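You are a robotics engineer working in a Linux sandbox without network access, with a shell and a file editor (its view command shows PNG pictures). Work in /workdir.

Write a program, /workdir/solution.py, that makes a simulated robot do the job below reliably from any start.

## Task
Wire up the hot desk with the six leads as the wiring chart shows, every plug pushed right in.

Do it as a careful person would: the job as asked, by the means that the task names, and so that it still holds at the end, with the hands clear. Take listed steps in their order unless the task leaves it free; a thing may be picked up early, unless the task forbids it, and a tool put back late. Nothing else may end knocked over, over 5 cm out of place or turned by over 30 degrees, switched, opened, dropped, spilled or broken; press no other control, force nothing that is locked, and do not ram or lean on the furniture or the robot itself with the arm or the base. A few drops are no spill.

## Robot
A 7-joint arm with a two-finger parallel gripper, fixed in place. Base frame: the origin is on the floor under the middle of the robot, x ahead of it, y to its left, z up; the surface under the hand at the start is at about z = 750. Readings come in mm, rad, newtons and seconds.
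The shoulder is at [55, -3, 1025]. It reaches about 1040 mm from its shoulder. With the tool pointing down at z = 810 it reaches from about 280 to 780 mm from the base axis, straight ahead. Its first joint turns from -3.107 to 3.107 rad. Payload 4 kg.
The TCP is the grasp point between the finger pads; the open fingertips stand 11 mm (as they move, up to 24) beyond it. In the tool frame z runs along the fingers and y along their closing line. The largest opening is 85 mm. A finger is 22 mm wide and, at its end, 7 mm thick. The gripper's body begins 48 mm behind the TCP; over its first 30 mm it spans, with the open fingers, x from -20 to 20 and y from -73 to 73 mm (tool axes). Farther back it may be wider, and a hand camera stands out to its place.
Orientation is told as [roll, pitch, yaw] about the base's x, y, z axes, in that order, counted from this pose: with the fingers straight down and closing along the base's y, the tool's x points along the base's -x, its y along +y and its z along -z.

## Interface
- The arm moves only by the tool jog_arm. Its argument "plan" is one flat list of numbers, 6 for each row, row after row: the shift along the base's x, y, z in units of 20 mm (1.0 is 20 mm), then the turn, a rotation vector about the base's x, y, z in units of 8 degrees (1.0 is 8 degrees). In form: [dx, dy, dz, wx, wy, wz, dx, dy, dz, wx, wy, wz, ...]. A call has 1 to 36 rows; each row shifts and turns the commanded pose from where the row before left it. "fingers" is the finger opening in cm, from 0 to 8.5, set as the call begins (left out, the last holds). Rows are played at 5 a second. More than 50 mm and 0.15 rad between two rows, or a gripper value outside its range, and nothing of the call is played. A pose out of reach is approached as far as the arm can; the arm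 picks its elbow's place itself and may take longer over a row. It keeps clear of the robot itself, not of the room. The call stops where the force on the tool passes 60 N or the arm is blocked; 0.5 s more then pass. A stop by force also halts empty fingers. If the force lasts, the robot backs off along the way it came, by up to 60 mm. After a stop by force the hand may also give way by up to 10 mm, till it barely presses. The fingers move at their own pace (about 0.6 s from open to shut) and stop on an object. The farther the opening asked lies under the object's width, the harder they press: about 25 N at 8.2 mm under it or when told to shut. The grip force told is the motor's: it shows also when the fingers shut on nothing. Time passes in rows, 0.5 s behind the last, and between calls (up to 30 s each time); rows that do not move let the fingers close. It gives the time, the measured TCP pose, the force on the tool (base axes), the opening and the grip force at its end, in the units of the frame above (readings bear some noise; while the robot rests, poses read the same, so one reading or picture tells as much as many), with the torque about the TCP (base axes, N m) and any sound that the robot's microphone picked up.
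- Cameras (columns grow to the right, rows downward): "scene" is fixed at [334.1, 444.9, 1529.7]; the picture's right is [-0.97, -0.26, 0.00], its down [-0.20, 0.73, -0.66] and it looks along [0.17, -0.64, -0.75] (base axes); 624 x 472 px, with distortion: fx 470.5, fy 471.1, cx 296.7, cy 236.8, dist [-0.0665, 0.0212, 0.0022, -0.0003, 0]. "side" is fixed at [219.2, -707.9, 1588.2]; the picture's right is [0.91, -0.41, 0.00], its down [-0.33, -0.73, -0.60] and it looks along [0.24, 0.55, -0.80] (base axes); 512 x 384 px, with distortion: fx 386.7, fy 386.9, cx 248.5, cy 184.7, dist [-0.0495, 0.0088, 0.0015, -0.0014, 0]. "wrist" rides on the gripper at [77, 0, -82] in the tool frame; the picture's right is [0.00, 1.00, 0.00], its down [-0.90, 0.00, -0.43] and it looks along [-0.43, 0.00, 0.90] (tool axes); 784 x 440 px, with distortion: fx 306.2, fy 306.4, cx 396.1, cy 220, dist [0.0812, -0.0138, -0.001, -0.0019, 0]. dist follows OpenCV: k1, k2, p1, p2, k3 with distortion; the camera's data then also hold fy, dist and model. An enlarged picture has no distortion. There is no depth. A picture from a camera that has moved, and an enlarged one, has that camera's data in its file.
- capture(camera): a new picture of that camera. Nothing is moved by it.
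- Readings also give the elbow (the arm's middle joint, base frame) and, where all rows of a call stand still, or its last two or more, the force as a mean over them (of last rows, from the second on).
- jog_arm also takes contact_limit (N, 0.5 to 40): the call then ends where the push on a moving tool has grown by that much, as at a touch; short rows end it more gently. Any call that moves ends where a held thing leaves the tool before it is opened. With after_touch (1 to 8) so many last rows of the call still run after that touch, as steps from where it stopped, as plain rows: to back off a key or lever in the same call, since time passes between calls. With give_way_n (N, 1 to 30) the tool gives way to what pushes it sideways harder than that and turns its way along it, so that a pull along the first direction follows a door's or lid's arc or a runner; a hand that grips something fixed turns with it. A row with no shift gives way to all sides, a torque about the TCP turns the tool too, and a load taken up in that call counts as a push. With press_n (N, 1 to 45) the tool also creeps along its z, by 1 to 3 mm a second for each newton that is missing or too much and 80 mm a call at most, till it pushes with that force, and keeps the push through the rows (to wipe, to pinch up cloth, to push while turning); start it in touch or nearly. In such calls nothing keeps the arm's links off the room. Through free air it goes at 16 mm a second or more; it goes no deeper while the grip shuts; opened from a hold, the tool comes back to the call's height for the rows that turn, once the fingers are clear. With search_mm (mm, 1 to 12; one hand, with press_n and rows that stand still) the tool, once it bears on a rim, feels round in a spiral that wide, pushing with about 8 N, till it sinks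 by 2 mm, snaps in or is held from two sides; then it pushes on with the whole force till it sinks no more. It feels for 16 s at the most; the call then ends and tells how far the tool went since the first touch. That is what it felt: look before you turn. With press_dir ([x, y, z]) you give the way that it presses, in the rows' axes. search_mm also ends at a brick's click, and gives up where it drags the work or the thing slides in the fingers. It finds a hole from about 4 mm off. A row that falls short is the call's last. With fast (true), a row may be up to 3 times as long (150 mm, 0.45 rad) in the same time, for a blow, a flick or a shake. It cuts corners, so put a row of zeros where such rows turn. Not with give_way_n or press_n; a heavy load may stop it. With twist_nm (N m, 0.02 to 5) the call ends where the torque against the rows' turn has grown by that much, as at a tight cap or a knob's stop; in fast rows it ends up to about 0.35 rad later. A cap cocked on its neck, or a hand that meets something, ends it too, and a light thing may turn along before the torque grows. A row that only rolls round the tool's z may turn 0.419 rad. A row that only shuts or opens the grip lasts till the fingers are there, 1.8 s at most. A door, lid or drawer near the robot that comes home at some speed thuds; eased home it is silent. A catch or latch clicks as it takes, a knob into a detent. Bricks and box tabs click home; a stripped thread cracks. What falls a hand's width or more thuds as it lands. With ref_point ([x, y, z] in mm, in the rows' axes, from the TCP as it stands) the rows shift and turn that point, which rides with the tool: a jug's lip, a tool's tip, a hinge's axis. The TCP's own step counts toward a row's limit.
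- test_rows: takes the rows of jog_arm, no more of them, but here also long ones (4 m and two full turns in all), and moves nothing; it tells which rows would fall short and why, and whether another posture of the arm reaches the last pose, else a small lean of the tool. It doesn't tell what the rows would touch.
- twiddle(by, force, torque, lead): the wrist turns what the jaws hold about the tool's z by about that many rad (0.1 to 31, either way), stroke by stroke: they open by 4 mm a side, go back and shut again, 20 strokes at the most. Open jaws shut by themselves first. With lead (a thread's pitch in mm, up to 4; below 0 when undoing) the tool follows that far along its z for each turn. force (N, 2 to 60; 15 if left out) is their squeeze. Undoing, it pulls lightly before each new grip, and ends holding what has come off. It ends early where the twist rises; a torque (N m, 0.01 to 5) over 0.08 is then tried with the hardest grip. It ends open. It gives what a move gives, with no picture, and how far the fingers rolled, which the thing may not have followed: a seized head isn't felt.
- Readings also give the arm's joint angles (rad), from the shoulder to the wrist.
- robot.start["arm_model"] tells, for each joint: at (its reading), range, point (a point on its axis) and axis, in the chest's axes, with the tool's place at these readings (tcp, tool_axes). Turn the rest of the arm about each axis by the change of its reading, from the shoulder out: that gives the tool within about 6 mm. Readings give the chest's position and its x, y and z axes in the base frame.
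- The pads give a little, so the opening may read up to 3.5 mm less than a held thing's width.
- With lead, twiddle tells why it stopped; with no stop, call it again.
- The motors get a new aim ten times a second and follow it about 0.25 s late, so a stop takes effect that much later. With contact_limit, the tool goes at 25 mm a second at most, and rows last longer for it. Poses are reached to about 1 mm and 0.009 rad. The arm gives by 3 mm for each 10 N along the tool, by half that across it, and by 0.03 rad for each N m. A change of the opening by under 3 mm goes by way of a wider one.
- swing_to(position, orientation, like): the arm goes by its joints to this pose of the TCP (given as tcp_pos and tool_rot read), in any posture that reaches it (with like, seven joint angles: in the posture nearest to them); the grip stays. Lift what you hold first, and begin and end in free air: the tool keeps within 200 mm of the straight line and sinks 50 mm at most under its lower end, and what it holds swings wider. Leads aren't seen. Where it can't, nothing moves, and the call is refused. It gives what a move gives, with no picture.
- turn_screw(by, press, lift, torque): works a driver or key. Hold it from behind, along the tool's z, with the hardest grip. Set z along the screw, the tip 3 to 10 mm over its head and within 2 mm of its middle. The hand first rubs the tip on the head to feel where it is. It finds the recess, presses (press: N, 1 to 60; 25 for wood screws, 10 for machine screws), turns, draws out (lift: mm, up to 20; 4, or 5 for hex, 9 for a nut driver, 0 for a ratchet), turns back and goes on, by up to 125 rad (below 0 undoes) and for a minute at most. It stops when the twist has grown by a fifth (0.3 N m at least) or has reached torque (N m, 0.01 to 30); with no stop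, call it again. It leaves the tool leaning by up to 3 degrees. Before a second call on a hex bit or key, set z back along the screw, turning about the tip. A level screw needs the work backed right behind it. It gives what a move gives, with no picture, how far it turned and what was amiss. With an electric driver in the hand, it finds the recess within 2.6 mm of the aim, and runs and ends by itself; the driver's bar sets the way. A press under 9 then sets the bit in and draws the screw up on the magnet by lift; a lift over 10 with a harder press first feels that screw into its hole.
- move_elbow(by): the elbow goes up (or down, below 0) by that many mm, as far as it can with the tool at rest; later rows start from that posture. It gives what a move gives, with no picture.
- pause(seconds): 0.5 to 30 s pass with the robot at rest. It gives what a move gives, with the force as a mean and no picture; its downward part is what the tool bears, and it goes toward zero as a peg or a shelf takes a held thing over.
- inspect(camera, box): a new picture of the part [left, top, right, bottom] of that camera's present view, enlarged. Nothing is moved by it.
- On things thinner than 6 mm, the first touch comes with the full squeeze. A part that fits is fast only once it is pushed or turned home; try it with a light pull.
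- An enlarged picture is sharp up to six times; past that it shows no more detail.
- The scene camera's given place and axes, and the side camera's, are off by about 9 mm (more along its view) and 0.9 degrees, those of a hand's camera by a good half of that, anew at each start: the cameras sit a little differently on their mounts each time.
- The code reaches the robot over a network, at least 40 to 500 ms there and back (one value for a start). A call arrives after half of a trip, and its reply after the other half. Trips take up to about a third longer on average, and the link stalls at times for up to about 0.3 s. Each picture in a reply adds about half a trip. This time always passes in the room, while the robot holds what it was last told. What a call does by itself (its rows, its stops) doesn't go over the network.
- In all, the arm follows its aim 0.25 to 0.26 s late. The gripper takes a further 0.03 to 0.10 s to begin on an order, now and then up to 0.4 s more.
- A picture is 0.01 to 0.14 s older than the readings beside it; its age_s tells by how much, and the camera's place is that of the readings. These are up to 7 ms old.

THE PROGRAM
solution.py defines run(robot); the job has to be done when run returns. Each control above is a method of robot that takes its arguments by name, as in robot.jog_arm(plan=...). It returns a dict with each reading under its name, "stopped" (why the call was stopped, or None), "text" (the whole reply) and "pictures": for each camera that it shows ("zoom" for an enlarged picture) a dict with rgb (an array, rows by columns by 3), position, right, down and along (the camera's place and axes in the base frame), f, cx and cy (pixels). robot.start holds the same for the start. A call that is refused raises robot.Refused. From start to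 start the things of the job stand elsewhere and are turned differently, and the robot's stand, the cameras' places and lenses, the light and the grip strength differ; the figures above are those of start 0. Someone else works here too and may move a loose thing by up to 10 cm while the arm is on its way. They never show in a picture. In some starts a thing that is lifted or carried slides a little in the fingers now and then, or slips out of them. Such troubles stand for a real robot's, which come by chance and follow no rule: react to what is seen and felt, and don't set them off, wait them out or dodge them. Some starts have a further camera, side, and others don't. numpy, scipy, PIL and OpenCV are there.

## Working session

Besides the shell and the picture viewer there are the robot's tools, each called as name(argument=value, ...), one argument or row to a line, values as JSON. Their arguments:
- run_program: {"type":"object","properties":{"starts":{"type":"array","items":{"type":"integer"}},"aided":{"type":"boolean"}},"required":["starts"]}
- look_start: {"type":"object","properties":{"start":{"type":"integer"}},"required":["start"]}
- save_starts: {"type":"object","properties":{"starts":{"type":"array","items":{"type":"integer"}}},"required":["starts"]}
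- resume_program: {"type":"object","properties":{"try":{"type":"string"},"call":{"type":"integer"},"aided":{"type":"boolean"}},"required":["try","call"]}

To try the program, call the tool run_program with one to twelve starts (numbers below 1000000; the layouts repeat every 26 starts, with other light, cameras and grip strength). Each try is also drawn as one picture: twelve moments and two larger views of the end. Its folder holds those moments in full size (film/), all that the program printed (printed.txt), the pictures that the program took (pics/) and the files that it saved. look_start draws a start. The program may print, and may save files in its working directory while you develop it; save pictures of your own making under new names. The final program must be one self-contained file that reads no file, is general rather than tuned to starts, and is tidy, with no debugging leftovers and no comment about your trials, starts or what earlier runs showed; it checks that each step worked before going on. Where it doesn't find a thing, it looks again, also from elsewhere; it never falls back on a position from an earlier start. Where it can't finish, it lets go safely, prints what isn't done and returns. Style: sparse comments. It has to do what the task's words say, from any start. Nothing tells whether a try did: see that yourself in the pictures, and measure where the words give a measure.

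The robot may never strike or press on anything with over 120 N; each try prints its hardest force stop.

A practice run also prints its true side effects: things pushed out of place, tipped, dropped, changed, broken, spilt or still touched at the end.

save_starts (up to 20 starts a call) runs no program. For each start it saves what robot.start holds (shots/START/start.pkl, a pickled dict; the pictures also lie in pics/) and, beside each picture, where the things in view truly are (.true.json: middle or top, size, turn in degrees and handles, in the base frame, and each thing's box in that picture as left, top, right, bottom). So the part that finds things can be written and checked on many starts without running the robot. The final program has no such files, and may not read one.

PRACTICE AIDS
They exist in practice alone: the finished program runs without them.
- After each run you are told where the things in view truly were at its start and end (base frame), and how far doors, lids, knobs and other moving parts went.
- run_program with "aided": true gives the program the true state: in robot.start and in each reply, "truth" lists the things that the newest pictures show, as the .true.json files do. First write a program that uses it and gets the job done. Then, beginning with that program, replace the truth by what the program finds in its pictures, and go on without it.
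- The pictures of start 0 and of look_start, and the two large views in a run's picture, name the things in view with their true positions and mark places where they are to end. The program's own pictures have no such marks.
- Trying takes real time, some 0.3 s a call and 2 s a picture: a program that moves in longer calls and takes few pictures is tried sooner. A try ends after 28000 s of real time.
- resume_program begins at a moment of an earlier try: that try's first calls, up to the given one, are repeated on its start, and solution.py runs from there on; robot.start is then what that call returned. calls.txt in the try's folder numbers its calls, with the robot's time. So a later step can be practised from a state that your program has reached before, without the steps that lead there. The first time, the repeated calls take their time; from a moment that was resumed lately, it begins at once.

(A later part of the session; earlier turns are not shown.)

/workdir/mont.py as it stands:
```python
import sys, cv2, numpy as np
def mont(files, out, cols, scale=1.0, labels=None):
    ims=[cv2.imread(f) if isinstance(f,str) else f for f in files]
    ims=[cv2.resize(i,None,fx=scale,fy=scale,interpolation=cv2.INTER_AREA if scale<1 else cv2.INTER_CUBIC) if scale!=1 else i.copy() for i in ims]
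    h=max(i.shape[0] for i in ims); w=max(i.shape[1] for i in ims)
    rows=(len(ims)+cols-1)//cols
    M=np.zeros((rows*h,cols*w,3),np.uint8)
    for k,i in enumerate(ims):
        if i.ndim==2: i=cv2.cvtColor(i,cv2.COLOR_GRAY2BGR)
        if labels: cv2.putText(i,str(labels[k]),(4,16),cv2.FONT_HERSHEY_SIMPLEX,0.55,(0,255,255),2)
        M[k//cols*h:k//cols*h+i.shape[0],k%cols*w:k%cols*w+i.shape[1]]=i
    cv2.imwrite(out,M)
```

run_program(
  starts=[871328,947915,304399,853627,121616,843630,173632,912315,977251,273776,627097,887959],
)

```text
start 871328: the program ran to its end; ended at 622 s after 329 calls; force stops 0; side effects: none; picture: runs/053_start871328/film.png
truly, at the start (base frame, mm): black lead middle [261.0, 21.0, 752.0]; black plug middle [385.0, -15.0, 756.0], turned -121.0 degrees; black plug middle [352.0, -70.0, 756.0], turned -121.0 degrees; blue lead middle [377.0, -127.0, 753.0]; blue plug middle [497.0, -76.0, 756.0], turned -81.0 degrees; blue plug middle [507.0, -139.0, 756.0], turned -81.0 degrees; yellow lead middle [252.0, 195.0, 753.0]; yellow plug middle [381.0, 210.0, 756.0], turned -98.0 degrees; yellow plug middle [372.0, 147.0, 756.0], turned -98.0 degrees; white lead middle [298.0, -562.0, 752.0]; white plug middle [358.0, -443.0, 755.0], turned -36.0 degrees; white plug middle [418.0, -510.0, 755.0], turned -54.0 degrees; green lead middle [311.0, -262.0, 752.0]; green plug middle [435.0, -220.0, 755.0], turned -85.0 degrees; green plug middle [440.0, -284.0, 755.0], turned -85.0 degrees; red lead middle [381.0, -437.0, 754.0]
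truly, at the end (base frame, mm): black lead middle [430.0, -1.0, 771.0]; black plug middle [543.0, -1.0, 792.0], turned -90.0 degrees; black plug middle [543.0, -75.0, 792.0], turned -90.0 degrees; blue lead middle [427.0, 122.0, 771.0]; blue plug middle [544.0, 220.0, 792.0], turned -90.0 degrees; blue plug middle [544.0, 51.0, 792.0], turned -90.0 degrees; yellow lead middle [442.0, 18.0, 777.0]; yellow plug middle [545.0, 160.0, 792.0], turned -90.0 degrees; yellow plug middle [544.0, -125.0, 792.0], turned -91.0 degrees; white lead middle [448.0, -303.0, 775.0]; white plug middle [542.0, -175.0, 792.0], turned -90.0 degrees; white plug middle [543.0, -348.0, 792.0], turned -90.0 degrees; green lead middle [448.0, -368.0, 770.0]; green plug middle [545.0, -225.0, 792.0], turned -90.0 degrees; green plug middle [545.0, -428.0, 792.0], turned -90.0 degrees; red lead middle [456.0, -399.0, 781.0]
All twelve plugs are in and were pressed home.

start 947915: the program ran to its end; ended at 730 s after 353 calls; force stops 0; side effects: none; picture: runs/053_start947915/film.png
truly, at the start (base frame, mm): black lead middle [413.0, -9.0, 752.0]; black plug middle [519.0, 64.0, 756.0], turned -70.0 degrees; black plug middle [541.0, 4.0, 756.0], turned -70.0 degrees; blue lead middle [354.0, -136.0, 754.0]; blue plug middle [453.0, -44.0, 756.0], turned -58.0 degrees; blue plug middle [475.0, -107.0, 756.0], turned -59.0 degrees; yellow lead middle [427.0, 231.0, 753.0]; yellow plug middle [557.0, 241.0, 756.0], turned -100.0 degrees; yellow plug middle [546.0, 178.0, 756.0], turned -100.0 degrees; white lead middle [398.0, -515.0, 752.0]; white plug middle [513.0, -458.0, 755.0], turned -78.0 degrees; white plug middle [527.0, -520.0, 755.0], turned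 -78.0 degrees; green lead middle [453.0, -300.0, 755.0]; green plug middle [554.0, -221.0, 755.0], turned -66.0 degrees; green plug middle [580.0, -279.0, 755.0], turned -66.0 degrees; red lead middle [298.0, -207.0, 754.0]
truly, at the end (base frame, mm): black lead middle [471.0, -30.0, 769.0]; black plug middle [593.0, -1.0, 792.0], turned -90.0 degrees; black plug middle [593.0, -75.0, 792.0], turned -90.0 degrees; blue lead middle [475.0, 131.0, 771.0]; blue plug middle [595.0, 220.0, 792.0], turned -90.0 degrees; blue plug middle [594.0, 51.0, 792.0], turned -90.0 degrees; yellow lead middle [492.0, 17.0, 778.0]; yellow plug middle [594.0, 160.0, 792.0], turned -89.0 degrees; yellow plug middle [595.0, -125.0, 792.0], turned -90.0 degrees; white lead middle [477.0, -270.0, 770.0]; white plug middle [592.0, -175.0, 792.0], turned -90.0 degrees; white plug middle [592.0, -348.0, 792.0], turned -90.0 degrees; green lead middle [479.0, -332.0, 769.0]; green plug middle [595.0, -225.0, 792.0], turned -90.0 degrees; green plug middle [595.0, -428.0, 792.0], turned -90.0 degrees; red lead middle [486.0, -401.0, 774.0]
All twelve plugs are in and were pressed home.

start 304399: the program ran to its end; ended at 668 s after 357 calls; force stops 0; side effects: none; picture: runs/053_start304399/film.png
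truly, at the start (base frame, mm): black lead middle [295.0, -117.0, 752.0]; black plug middle [390.0, -203.0, 756.0], turned -146.0 degrees; black plug middle [337.0, -238.0, 756.0], turned -146.0 degrees; blue lead middle [215.0, -272.0, 753.0]; blue plug middle [339.0, -309.0, 756.0], turned -121.0 degrees; blue plug middle [306.0, -364.0, 756.0], turned -121.0 degrees; yellow lead middle [358.0, -154.0, 754.0]; yellow plug middle [467.0, -224.0, 756.0], turned -137.0 degrees; yellow plug middle [420.0, -268.0, 756.0], turned -137.0 degrees; white lead middle [-149.0, -544.0, 752.0]; white plug middle [-25.0, -579.0, 755.0], turned -120.0 degrees; white plug middle [-57.0, -634.0, 755.0], turned -120.0 degrees; green lead middle [130.0, -400.0, 752.0]; green plug middle [261.0, -404.0, 755.0], turned -106.0 degrees; green plug middle [243.0, -466.0, 755.0], turned -106.0 degrees; red lead middle [76.0, -473.0, 754.0]
truly, at the end (base frame, mm): black lead middle [337.0, -271.0, 771.0]; black plug middle [418.0, -349.0, 792.0], turned -135.0 degrees; black plug middle [366.0, -401.0, 792.0], turned -135.0 degrees; blue lead middle [423.0, -182.0, 771.0]; blue plug middle [576.0, -194.0, 792.0], turned -135.0 degrees; blue plug middle [457.0, -313.0, 792.0], turned -135.0 degrees; yellow lead middle [362.0, -264.0, 777.0]; yellow plug middle [534.0, -236.0, 792.0], turned -135.0 degrees; yellow plug middle [332.0, -438.0, 792.0], turned -135.0 degrees; white lead middle [151.0, -450.0, 771.0]; white plug middle [295.0, -472.0, 791.0], turned -135.0 degrees; white plug middle [173.0, -594.0, 792.0], turned -135.0 degrees; green lead middle [107.0, -500.0, 770.0]; green plug middle [262.0, -509.0, 792.0], turned -135.0 degrees; green plug middle [118.0, -653.0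, 792.0], turned -135.0 degrees; red lead middle [61.0, -556.0, 772.0]
All twelve plugs are in and were pressed home.

start 853627: the program ran to its end; ended at 764 s after 339 calls; force stops 0; side effects: none; picture: runs/053_start853627/film.png
truly, at the start (base frame, mm): black lead middle [351.0, 130.0, 752.0]; black plug middle [480.0, 128.0, 756.0], turned -105.0 degrees; black plug middle [463.0, 67.0, 756.0], turned -105.0 degrees; blue lead middle [293.0, -49.0, 753.0]; blue plug middle [419.0, -17.0, 756.0], turned -90.0 degrees; blue plug middle [419.0, -81.0, 756.0], turned -90.0 degrees; yellow lead middle [346.0, 245.0, 753.0]; yellow plug middle [463.0, 300.0, 756.0], turned -79.0 degrees; yellow plug middle [475.0, 237.0, 756.0], turned -79.0 degrees; white lead middle [311.0, -374.0, 752.0]; white plug middle [424.0, -418.0, 755.0], turned -129.0 degrees; white plug middle [410.0, -455.0, 755.0], turned -117.0 degrees; green lead middle [343.0, -220.0, 752.0]; green plug middle [449.0, -143.0, 755.0], turned -68.0 degrees; green plug middle [473.0, -202.0, 755.0], turned -68.0 degrees; red lead middle [396.0, -312.0, 754.0]
truly, at the end (base frame, mm): black lead middle [421.0, 15.0, 770.0]; black plug middle [543.0, 49.0, 792.0], turned -90.0 degrees; black plug middle [543.0, -25.0, 792.0], turned -90.0 degrees; blue lead middle [425.0, 185.0, 772.0]; blue plug middle [545.0, 270.0, 792.0], turned -90.0 degrees; blue plug middle [544.0, 101.0, 792.0], turned -90.0 degrees; yellow lead middle [442.0, 68.0, 778.0]; yellow plug middle [545.0, 210.0, 792.0], turned -90.0 degrees; yellow plug middle [544.0, -75.0, 792.0], turned -90.0 degrees; white lead middle [426.0, -210.0, 772.0]; white plug middle [542.0, -125.0, 792.0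], turned -90.0 degrees; white plug middle [542.0, -298.0, 792.0], turned -90.0 degrees; green lead middle [429.0, -277.0, 770.0]; green plug middle [545.0, -175.0, 792.0], turned -90.0 degrees; green plug middle [545.0, -378.0, 792.0], turned -90.0 degrees; red lead middle [436.0, -350.0, 772.0]
All twelve plugs are in and were pressed home.

start 121616: the program ran to its end; ended at 934 s after 454 calls; force stops 0; side effects: none; picture: runs/053_start121616/film.png
truly, at the start (base frame, mm): black lead middle [404.0, 138.0, 752.0]; black plug middle [531.0, 139.0, 756.0], turned -105.0 degrees; black plug middle [517.0, 76.0, 756.0], turned -105.0 degrees; blue lead middle [435.0, -106.0, 755.0]; blue plug middle [530.0, -17.0, 756.0], turned -61.0 degrees; blue plug middle [560.0, -73.0, 756.0], turned -61.0 degrees; yellow lead middle [290.0, 219.0, 752.0]; yellow plug middle [419.0, 224.0, 756.0], turned -103.0 degrees; yellow plug middle [406.0, 161.0, 757.0], turned -102.0 degrees; white lead middle [366.0, -515.0, 752.0]; white plug middle [451.0, -419.0, 755.0], turned -56.0 degrees; white plug middle [487.0, -472.0, 755.0], turned -56.0 degrees; green lead middle [389.0, -106.0, 753.0]; green plug middle [515.0, -139.0, 756.0], turned -115.0 degrees; green plug middle [487.0, -190.0, 755.0], turned -113.0 degrees; red lead middle [340.0, -232.0, 753.0]
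truly, at the end (base frame, mm): black lead middle [496.0, -44.0, 771.0]; black plug middle [593.0, 49.0, 792.0], turned -90.0 degrees; black plug middle [593.0, -25.0, 792.0], turned -90.0 degrees; blue lead middle [475.0, 184.0, 771.0]; blue plug middle [595.0, 270.0, 792.0], turned -90.0 degrees; blue plug middle [594.0, 101.0, 792.0], turned -90.0 degrees; yellow lead middle [516.0, 36.0, 783.0]; yellow plug middle [594.0, 210.0, 792.0], turned -89.0 degrees; yellow plug middle [594.0, -75.0, 792.0], turned -90.0 degrees; white lead middle [476.0, -212.0, 771.0]; white plug middle [592.0, -125.0, 792.0], turned -90.0 degrees; white plug middle [592.0, -298.0, 792.0], turned -90.0 degrees; green lead middle [517.0, -221.0, 777.0]; green plug middle [595.0, -175.0, 792.0], turned -91.0 degrees; green plug middle [595.0, -378.0, 792.0], turned -90.0 degrees; red lead middle [486.0, -350.0, 771.0]
All twelve plugs are in and were pressed home.

start 843630: the program ran to its end; ended at 794 s after 413 calls; force stops 0; side effects: none; picture: runs/053_start843630/film.png
truly, at the start (base frame, mm): black lead middle [460.0, -70.0, 752.0]; black plug middle [551.0, 21.0, 756.0], turned -59.0 degrees; black plug middle [584.0, -35.0, 756.0], turned -59.0 degrees; blue lead middle [323.0, -273.0, 753.0]; blue plug middle [439.0, -209.0, 756.0], turned -74.0 degrees; blue plug middle [451.0, -273.0, 756.0], turned -75.0 degrees; yellow lead middle [280.0, 81.0, 752.0]; yellow plug middle [384.0, 159.0, 756.0], turned -68.0 degrees; yellow plug middle [409.0, 100.0, 756.0], turned -68.0 degrees; white lead middle [299.0, -474.0, 752.0]; white plug middle [416.0, -420.0, 756.0], turned -78.0 degrees; white plug middle [425.0, -484.0, 755.0], turned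 -80.0 degrees; green lead middle [418.0, -210.0, 752.0]; green plug middle [529.0, -141.0, 755.0], turned -72.0 degrees; green plug middle [548.0, -202.0, 755.0], turned -72.0 degrees; red lead middle [407.0, -399.0, 753.0]
truly, at the end (base frame, mm): black lead middle [472.0, -86.0, 767.0]; black plug middle [593.0, -51.0, 792.0], turned -90.0 degrees; black plug middle [592.0, -125.0, 791.0], turned -90.0 degrees; blue lead middle [475.0, 84.0, 772.0]; blue plug middle [594.0, 170.0, 792.0], turned -90.0 degrees; blue plug middle [595.0, 1.0, 792.0], turned -90.0 degrees; yellow lead middle [493.0, -32.0, 775.0]; yellow plug middle [595.0, 110.0, 792.0], turned -90.0 degrees; yellow plug middle [595.0, -175.0, 792.0], turned -90.0 degrees; white lead middle [476.0, -306.0, 772.0]; white plug middle [592.0, -225.0, 792.0], turned -90.0 degrees; white plug middle [593.0, -398.0, 792.0], turned -90.0 degrees; green lead middle [483.0, -357.0, 769.0]; green plug middle [595.0, -275.0, 792.0], turned -90.0 degrees; green plug middle [595.0, -478.0, 792.0], turned -89.0 degrees; red lead middle [486.0, -450.0, 771.0]
All twelve plugs are in and were pressed home.

start 173632: the program ran to its end; ended at 859 s after 432 calls; force stops 0; side effects: none; picture: runs/053_start173632/film.png
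truly, at the start (base frame, mm): black lead middle [223.0, 470.0, 753.0]; black plug middle [317.0, 555.0, 756.0], turned -67.0 degrees; black plug middle [343.0, 496.0, 756.0], turned -67.0 degrees; blue lead middle [284.0, 288.0, 753.0]; blue plug middle [389.0, 364.0, 756.0], turned -69.0 degrees; blue plug middle [413.0, 304.0, 756.0], turned -69.0 degrees; yellow lead middle [156.0, 342.0, 753.0]; yellow plug middle [145.0, 472.0, 756.0], turned -9.0 degrees; yellow plug middle [208.0, 461.0, 756.0], turned -9.0 degrees; white lead middle [589.0, 5.0, 752.0]; white plug middle [649.0, 118.0, 755.0], turned -42.0 degrees; white plug middle [696.0, 75.0, 755.0], turned -42.0 degrees; green lead middle [415.0, 225.0, 752.0]; green plug middle [530.0, 289.0, 755.0], turned -75.0 degrees; green plug middle [546.0, 227.0, 755.0], turned -75.0 degrees; red lead middle [579.0, 121.0, 753.0]
truly, at the end (base frame, mm): black lead middle [345.0, 420.0, 773.0]; black plug middle [420.0, 489.0, 792.0], turned -45.0 degrees; black plug middle [472.0, 437.0, 792.0], turned -45.0 degrees; blue lead middle [243.0, 501.0, 771.0]; blue plug middle [264.0, 647.0, 792.0], turned -45.0 degrees; blue plug middle [384.0, 527.0, 792.0], turned -45.0 degrees; yellow lead middle [336.0, 432.0, 776.0]; yellow plug middle [307.0, 604.0, 792.0], turned -45.0 degrees; yellow plug middle [509.0, 403.0, 792.0], turned -45.0 degrees; white lead middle [517.0, 227.0, 771.0]; white plug middle [543.0, 366.0, 792.0], turned -45.0 degrees; white plug middle [665.0, 244.0, 792.0], turned -45.0 degrees; green lead middle [601.0, 163.0, 773.0]; green plug middle [580.0, 333.0, 792.0], turned -45.0 degrees; green plug middle [723.0, 189.0, 792.0], turned -45.0 degrees; red lead middle [624.0,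 136.0, 773.0]
All twelve plugs are in and were pressed home.

start 912315: the program ran to its end; ended at 822 s after 399 calls; force stops 0; side effects: none; picture: runs/053_start912315/film.png
truly, at the start (base frame, mm): black lead middle [317.0, 4.0, 752.0]; black plug middle [446.0, 11.0, 756.0], turned -101.0 degrees; black plug middle [434.0, -51.0, 756.0], turned -101.0 degrees; blue lead middle [378.0, -123.0, 753.0]; blue plug middle [507.0, -109.0, 756.0], turned -98.0 degrees; blue plug middle [499.0, -172.0, 756.0], turned -98.0 degrees; yellow lead middle [319.0, 164.0, 753.0]; yellow plug middle [449.0, 169.0, 756.0], turned -102.0 degrees; yellow plug middle [435.0, 106.0, 756.0], turned -102.0 degrees; white lead middle [415.0, -602.0, 752.0]; white plug middle [530.0, -544.0, 755.0], turned -78.0 degrees; white plug middle [543.0, -607.0, 755.0], turned -78.0 degrees; green lead middle [432.0, -259.0, 752.0]; green plug middle [563.0, -270.0, 755.0], turned -109.0 degrees; green plug middle [542.0, -331.0, 755.0], turned -109.0 degrees; red lead middle [452.0, -487.0, 753.0]
truly, at the end (base frame, mm): black lead middle [471.0, -88.0, 770.0]; black plug middle [593.0, -51.0, 793.0], turned -90.0 degrees; black plug middle [593.0, -125.0, 792.0], turned -90.0 degrees; blue lead middle [475.0, 85.0, 772.0]; blue plug middle [595.0, 170.0, 792.0], turned -90.0 degrees; blue plug middle [595.0, 1.0, 792.0], turned -90.0 degrees; yellow lead middle [492.0, -32.0, 778.0]; yellow plug middle [594.0, 110.0, 792.0], turned -90.0 degrees; yellow plug middle [595.0, -175.0, 792.0], turned -90.0 degrees; white lead middle [480.0, -305.0, 769.0]; white plug middle [593.0, -225.0, 792.0], turned -90.0 degrees; white plug middle [593.0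, -398.0, 792.0], turned -90.0 degrees; green lead middle [492.0, -411.0, 772.0]; green plug middle [595.0, -275.0, 792.0], turned -90.0 degrees; green plug middle [595.0, -478.0, 792.0], turned -90.0 degrees; red lead middle [487.0, -447.0, 771.0]
All twelve plugs are in and were pressed home.

start 977251: the program ran to its end; ended at 663 s after 332 calls; force stops 0; side effects: none; picture: runs/053_start977251/film.png
truly, at the start (base frame, mm): black lead middle [299.0, -41.0, 752.0]; black plug middle [389.0, 50.0, 756.0], turned -59.0 degrees; black plug middle [422.0, -5.0, 756.0], turned -59.0 degrees; blue lead middle [302.0, -171.0, 753.0]; blue plug middle [399.0, -85.0, 756.0], turned -63.0 degrees; blue plug middle [428.0, -142.0, 756.0], turned -63.0 degrees; yellow lead middle [243.0, 170.0, 752.0]; yellow plug middle [372.0, 177.0, 756.0], turned -101.0 degrees; yellow plug middle [360.0, 114.0, 756.0], turned -101.0 degrees; white lead middle [379.0, -534.0, 752.0]; white plug middle [478.0, -453.0, 755.0], turned -65.0 degrees; white plug middle [505.0, -511.0, 755.0], turned -65.0 degrees; green lead middle [342.0, -298.0, 752.0]; green plug middle [440.0, -212.0, 755.0], turned -61.0 degrees; green plug middle [470.0, -268.0, 755.0], turned -61.0 degrees; red lead middle [381.0, -365.0, 754.0]
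truly, at the end (base frame, mm): black lead middle [421.0, -36.0, 770.0]; black plug middle [543.0, -1.0, 792.0], turned -90.0 degrees; black plug middle [543.0, -75.0, 792.0], turned -90.0 degrees; blue lead middle [425.0, 136.0, 772.0]; blue plug middle [545.0, 220.0, 792.0], turned -90.0 degrees; blue plug middle [544.0, 51.0, 792.0], turned -90.0 degrees; yellow lead middle [442.0, 17.0, 778.0]; yellow plug middle [544.0, 160.0, 792.0], turned -90.0 degrees; yellow plug middle [544.0, -125.0, 792.0], turned -90.0 degrees; white lead middle [448.0, -249.0, 783.0]; white plug middle [542.0, -175.0, 792.0], turned -90.0 degrees; white plug middle [542.0, -348.0, 792.0], turned -90.0 degrees; green lead middle [446.0, -366.0, 772.0]; green plug middle [545.0, -225.0, 792.0], turned -90.0 degrees; green plug middle [545.0, -428.0, 792.0], turned -90.0 degrees; red lead middle [436.0, -398.0, 772.0]
All twelve plugs are in and were pressed home.

start 273776: the program ran to its end; ended at 886 s after 460 calls; force stops 0; side effects: none; picture: runs/053_start273776/film.png
truly, at the start (base frame, mm): black lead middle [186.0, 519.0, 752.0]; black plug middle [269.0, 617.0, 756.0], turned -55.0 degrees; black plug middle [306.0, 565.0, 756.0], turned -55.0 degrees; blue lead middle [263.0, 355.0, 753.0]; blue plug middle [337.0, 462.0, 756.0], turned -49.0 degrees; blue plug middle [379.0, 413.0, 756.0], turned -49.0 degrees; yellow lead middle [90.0, 509.0, 754.0]; yellow plug middle [190.0, 600.0, 756.0], turned -60.0 degrees; yellow plug middle [212.0, 538.0, 756.0], turned -59.0 degrees; white lead middle [562.0, 0.0, 752.0]; white plug middle [583.0, 126.0, 755.0], turned -24.0 degrees; white plug middle [642.0, 100.0, 755.0], turned -24.0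 degrees; green lead middle [406.0, 237.0, 752.0]; green plug middle [484.0, 343.0, 755.0], turned -50.0 degrees; green plug middle [525.0, 293.0, 755.0], turned -51.0 degrees; red lead middle [562.0, 146.0, 753.0]
truly, at the end (base frame, mm): black lead middle [301.0, 481.0, 776.0]; black plug middle [384.0, 524.0, 791.0], turned -43.0 degrees; black plug middle [437.0, 472.0, 792.0], turned -46.0 degrees; blue lead middle [207.0, 536.0, 771.0]; blue plug middle [229.0, 682.0, 792.0], turned -45.0 degrees; blue plug middle [349.0, 563.0, 792.0], turned -45.0 degrees; yellow lead middle [303.0, 465.0, 777.0]; yellow plug middle [272.0, 640.0, 792.0], turned -45.0 degrees; yellow plug middle [473.0, 438.0, 792.0], turned -45.0 degrees; white lead middle [483.0, 261.0, 770.0]; white plug middle [507.0, 401.0, 792.0], turned -45.0 degrees; white plug middle [630.0, 279.0, 792.0], turned -45.0 degrees; green lead middle [547.0, 211.0, 768.0]; green plug middle [544.0, 368.0, 792.0], turned -45.0 degrees; green plug middle [688.0, 224.0, 791.0], turned -45.0 degrees; red lead middle [586.0, 184.0, 774.0]
All twelve plugs are in and were pressed home.

start 627097: the program ran to its end; ended at 680 s after 313 calls; force stops 0; side effects: none; picture: runs/053_start627097/film.png
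truly, at the start (base frame, mm): black lead middle [333.0, 15.0, 752.0]; black plug middle [458.0, -14.0, 756.0], turned -117.0 degrees; black plug middle [429.0, -71.0, 756.0], turned -117.0 degrees; blue lead middle [378.0, -195.0, 753.0]; blue plug middle [501.0, -153.0, 756.0], turned -86.0 degrees; blue plug middle [506.0, -217.0, 756.0], turned -86.0 degrees; yellow lead middle [430.0, 89.0, 753.0]; yellow plug middle [560.0, 96.0, 756.0], turned -101.0 degrees; yellow plug middle [547.0, 33.0, 756.0], turned -101.0 degrees; white lead middle [422.0, -645.0, 752.0]; white plug middle [504.0, -546.0, 755.0], turned -54.0 degrees; white plug middle [541.0, -597.0, 755.0], turned -54.0 degrees; green lead middle [353.0, -303.0, 752.0]; green plug middle [476.0, -258.0, 755.0], turned -84.0 degrees; green plug middle [482.0, -322.0, 755.0], turned -84.0 degrees; red lead middle [360.0, -439.0, 753.0]
truly, at the end (base frame, mm): black lead middle [480.0, -101.0, 771.0]; black plug middle [593.0, -101.0, 792.0], turned -90.0 degrees; black plug middle [593.0, -175.0, 792.0], turned -90.0 degrees; blue lead middle [477.0, 22.0, 771.0]; blue plug middle [595.0, 120.0, 792.0], turned -90.0 degrees; blue plug middle [595.0, -49.0, 792.0], turned -90.0 degrees; yellow lead middle [492.0, -82.0, 778.0]; yellow plug middle [594.0, 60.0, 792.0], turned -90.0 degrees; yellow plug middle [594.0, -225.0, 792.0], turned -90.0 degrees; white lead middle [476.0, -365.0, 771.0]; white plug middle [592.0, -275.0, 792.0], turned -90.0 degrees; white plug middle [592.0, -448.0, 792.0], turned -90.0 degrees; green lead middle [479.0, -422.0, 769.0]; green plug middle [595.0, -325.0, 792.0], turned -90.0 degrees; green plug middle [595.0, -528.0, 792.0], turned -90.0 degrees; red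 lead middle [486.0, -500.0, 771.0]
All twelve plugs are in and were pressed home.

start 887959: the program ran to its end; ended at 729 s after 347 calls; force stops 0; side effects: none; picture: runs/053_start887959/film.png
truly, at the start (base frame, mm): black lead middle [413.0, -9.0, 752.0]; black plug middle [519.0, 64.0, 756.0], turned -70.0 degrees; black plug middle [541.0, 4.0, 756.0], turned -70.0 degrees; blue lead middle [354.0, -136.0, 754.0]; blue plug middle [453.0, -44.0, 756.0], turned -58.0 degrees; blue plug middle [475.0, -107.0, 756.0], turned -59.0 degrees; yellow lead middle [427.0, 231.0, 753.0]; yellow plug middle [557.0, 241.0, 756.0], turned -100.0 degrees; yellow plug middle [546.0, 178.0, 756.0], turned -100.0 degrees; white lead middle [398.0, -515.0, 752.0]; white plug middle [513.0, -458.0, 755.0], turned -78.0 degrees; white plug middle [527.0, -520.0, 755.0], turned -78.0 degrees; green lead middle [453.0, -300.0, 755.0]; green plug middle [554.0, -221.0, 755.0], turned -66.0 degrees; green plug middle [580.0, -279.0, 755.0], turned -66.0 degrees; red lead middle [298.0, -207.0, 754.0]
truly, at the end (base frame, mm): black lead middle [477.0, -16.0, 764.0]; black plug middle [593.0, -1.0, 792.0], turned -90.0 degrees; black plug middle [593.0, -75.0, 792.0], turned -90.0 degrees; blue lead middle [476.0, 128.0, 771.0]; blue plug middle [595.0, 220.0, 792.0], turned -90.0 degrees; blue plug middle [595.0, 51.0, 792.0], turned -90.0 degrees; yellow lead middle [493.0, 18.0, 777.0]; yellow plug middle [594.0, 160.0, 792.0], turned -90.0 degrees; yellow plug middle [594.0, -125.0, 792.0], turned -90.0 degrees; white lead middle [476.0, -263.0, 771.0]; white plug middle [592.0, -175.0, 792.0], turned -90.0 degrees; white plug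 middle [592.0, -348.0, 792.0], turned -90.0 degrees; green lead middle [479.0, -326.0, 770.0]; green plug middle [595.0, -225.0, 792.0], turned -90.0 degrees; green plug middle [595.0, -428.0, 792.0], turned -89.0 degrees; red lead middle [487.0, -401.0, 775.0]
All twelve plugs are in and were pressed home.
```

```bash
cd /workdir && python3 redcheck.py red_053.png runs/053_start* && md5sum solution.py runs/051_start695727/solution.py runs/053_start887959/solution.py && grep -cE "pickle|open\(|truth" solution.py
```

```text
runs/053_start121616 5 19 [(0.0, -34.5), (0.0, -34.5)]
runs/053_start173632 5 19 [(-0.5, -34.0), (0.0, -34.5)]
runs/053_start273776 5 17 [(-0.5, -35.0), (-1.0, -35.0)]
runs/053_start304399 5 19 [(-0.5, -34.5), (-1.0, -35.5)]
runs/053_start627097 5 18 [(-1.0, -35.5), (-1.0, -36.0)]
runs/053_start843630 5 20 [(-0.5, -35.5), (0.0, -34.5)]
runs/053_start853627 5 19 [(0.0, -34.5), (-0.5, -35.0)]
runs/053_start871328 5 21 [(-0.5, -35.0), (-1.0, -35.0)]
runs/053_start887959 5 23 [(-1.0, -35.0), (-0.5, -35.0)]
runs/053_start912315 5 20 [(-0.5, -34.5), (-0.5, -34.5)]
runs/053_start947915 5 22 [(0.0, -34.5), (0.0, -35.0)]
runs/053_start977251 5 18 [(-0.5, -34.5), (-0.5, -35.0)]
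38bb3a8e9035d7bc5c629f4374affd3f  solution.py
38bb3a8e9035d7bc5c629f4374affd3f  runs/051_start695727/solution.py
38bb3a8e9035d7bc5c629f4374affd3f  runs/053_start887959/solution.py
0
```

View /workdir/runs/053_start121616/film.png

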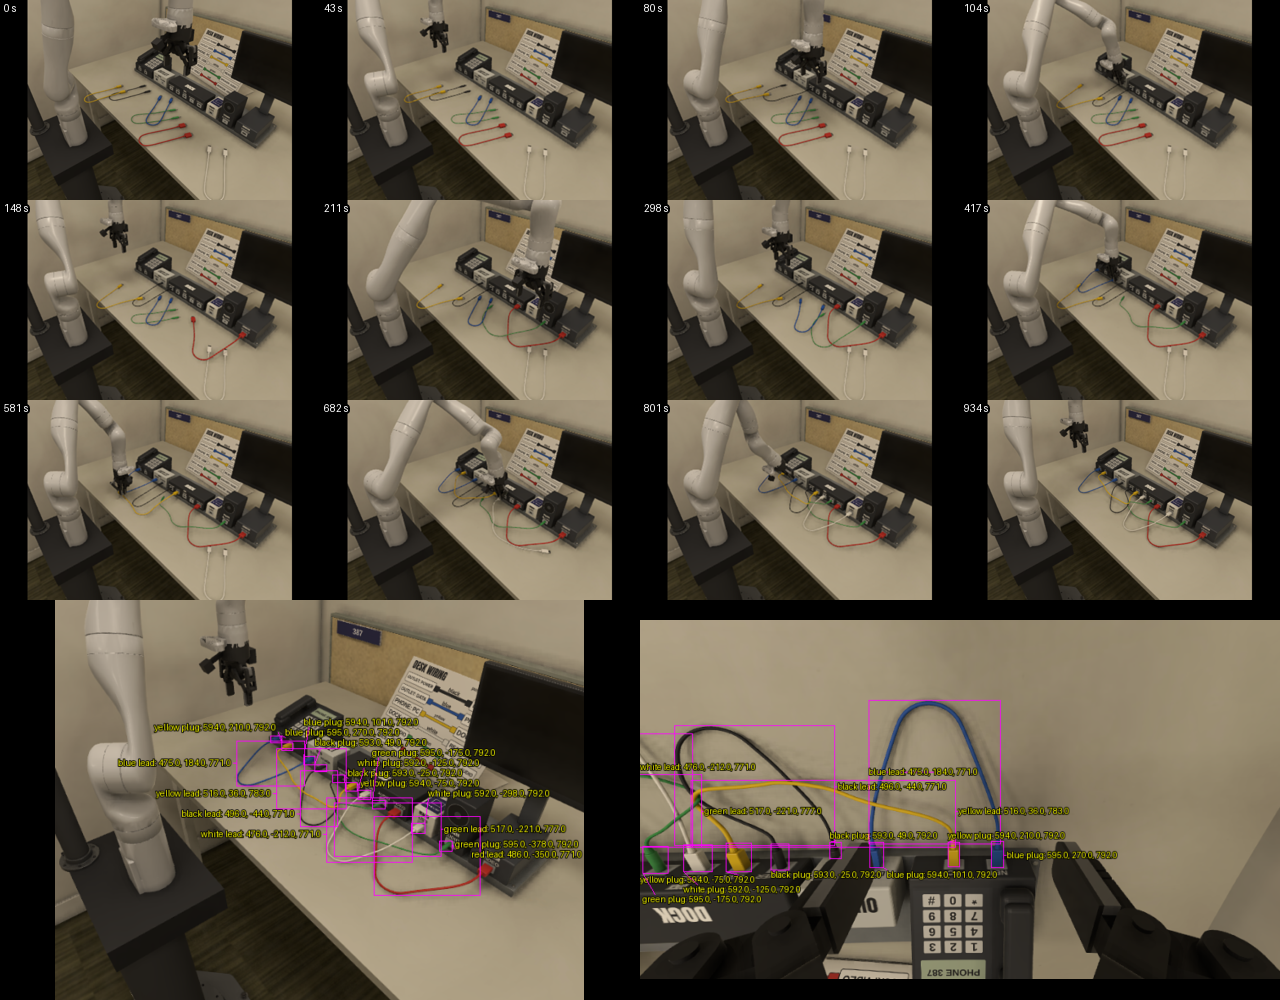

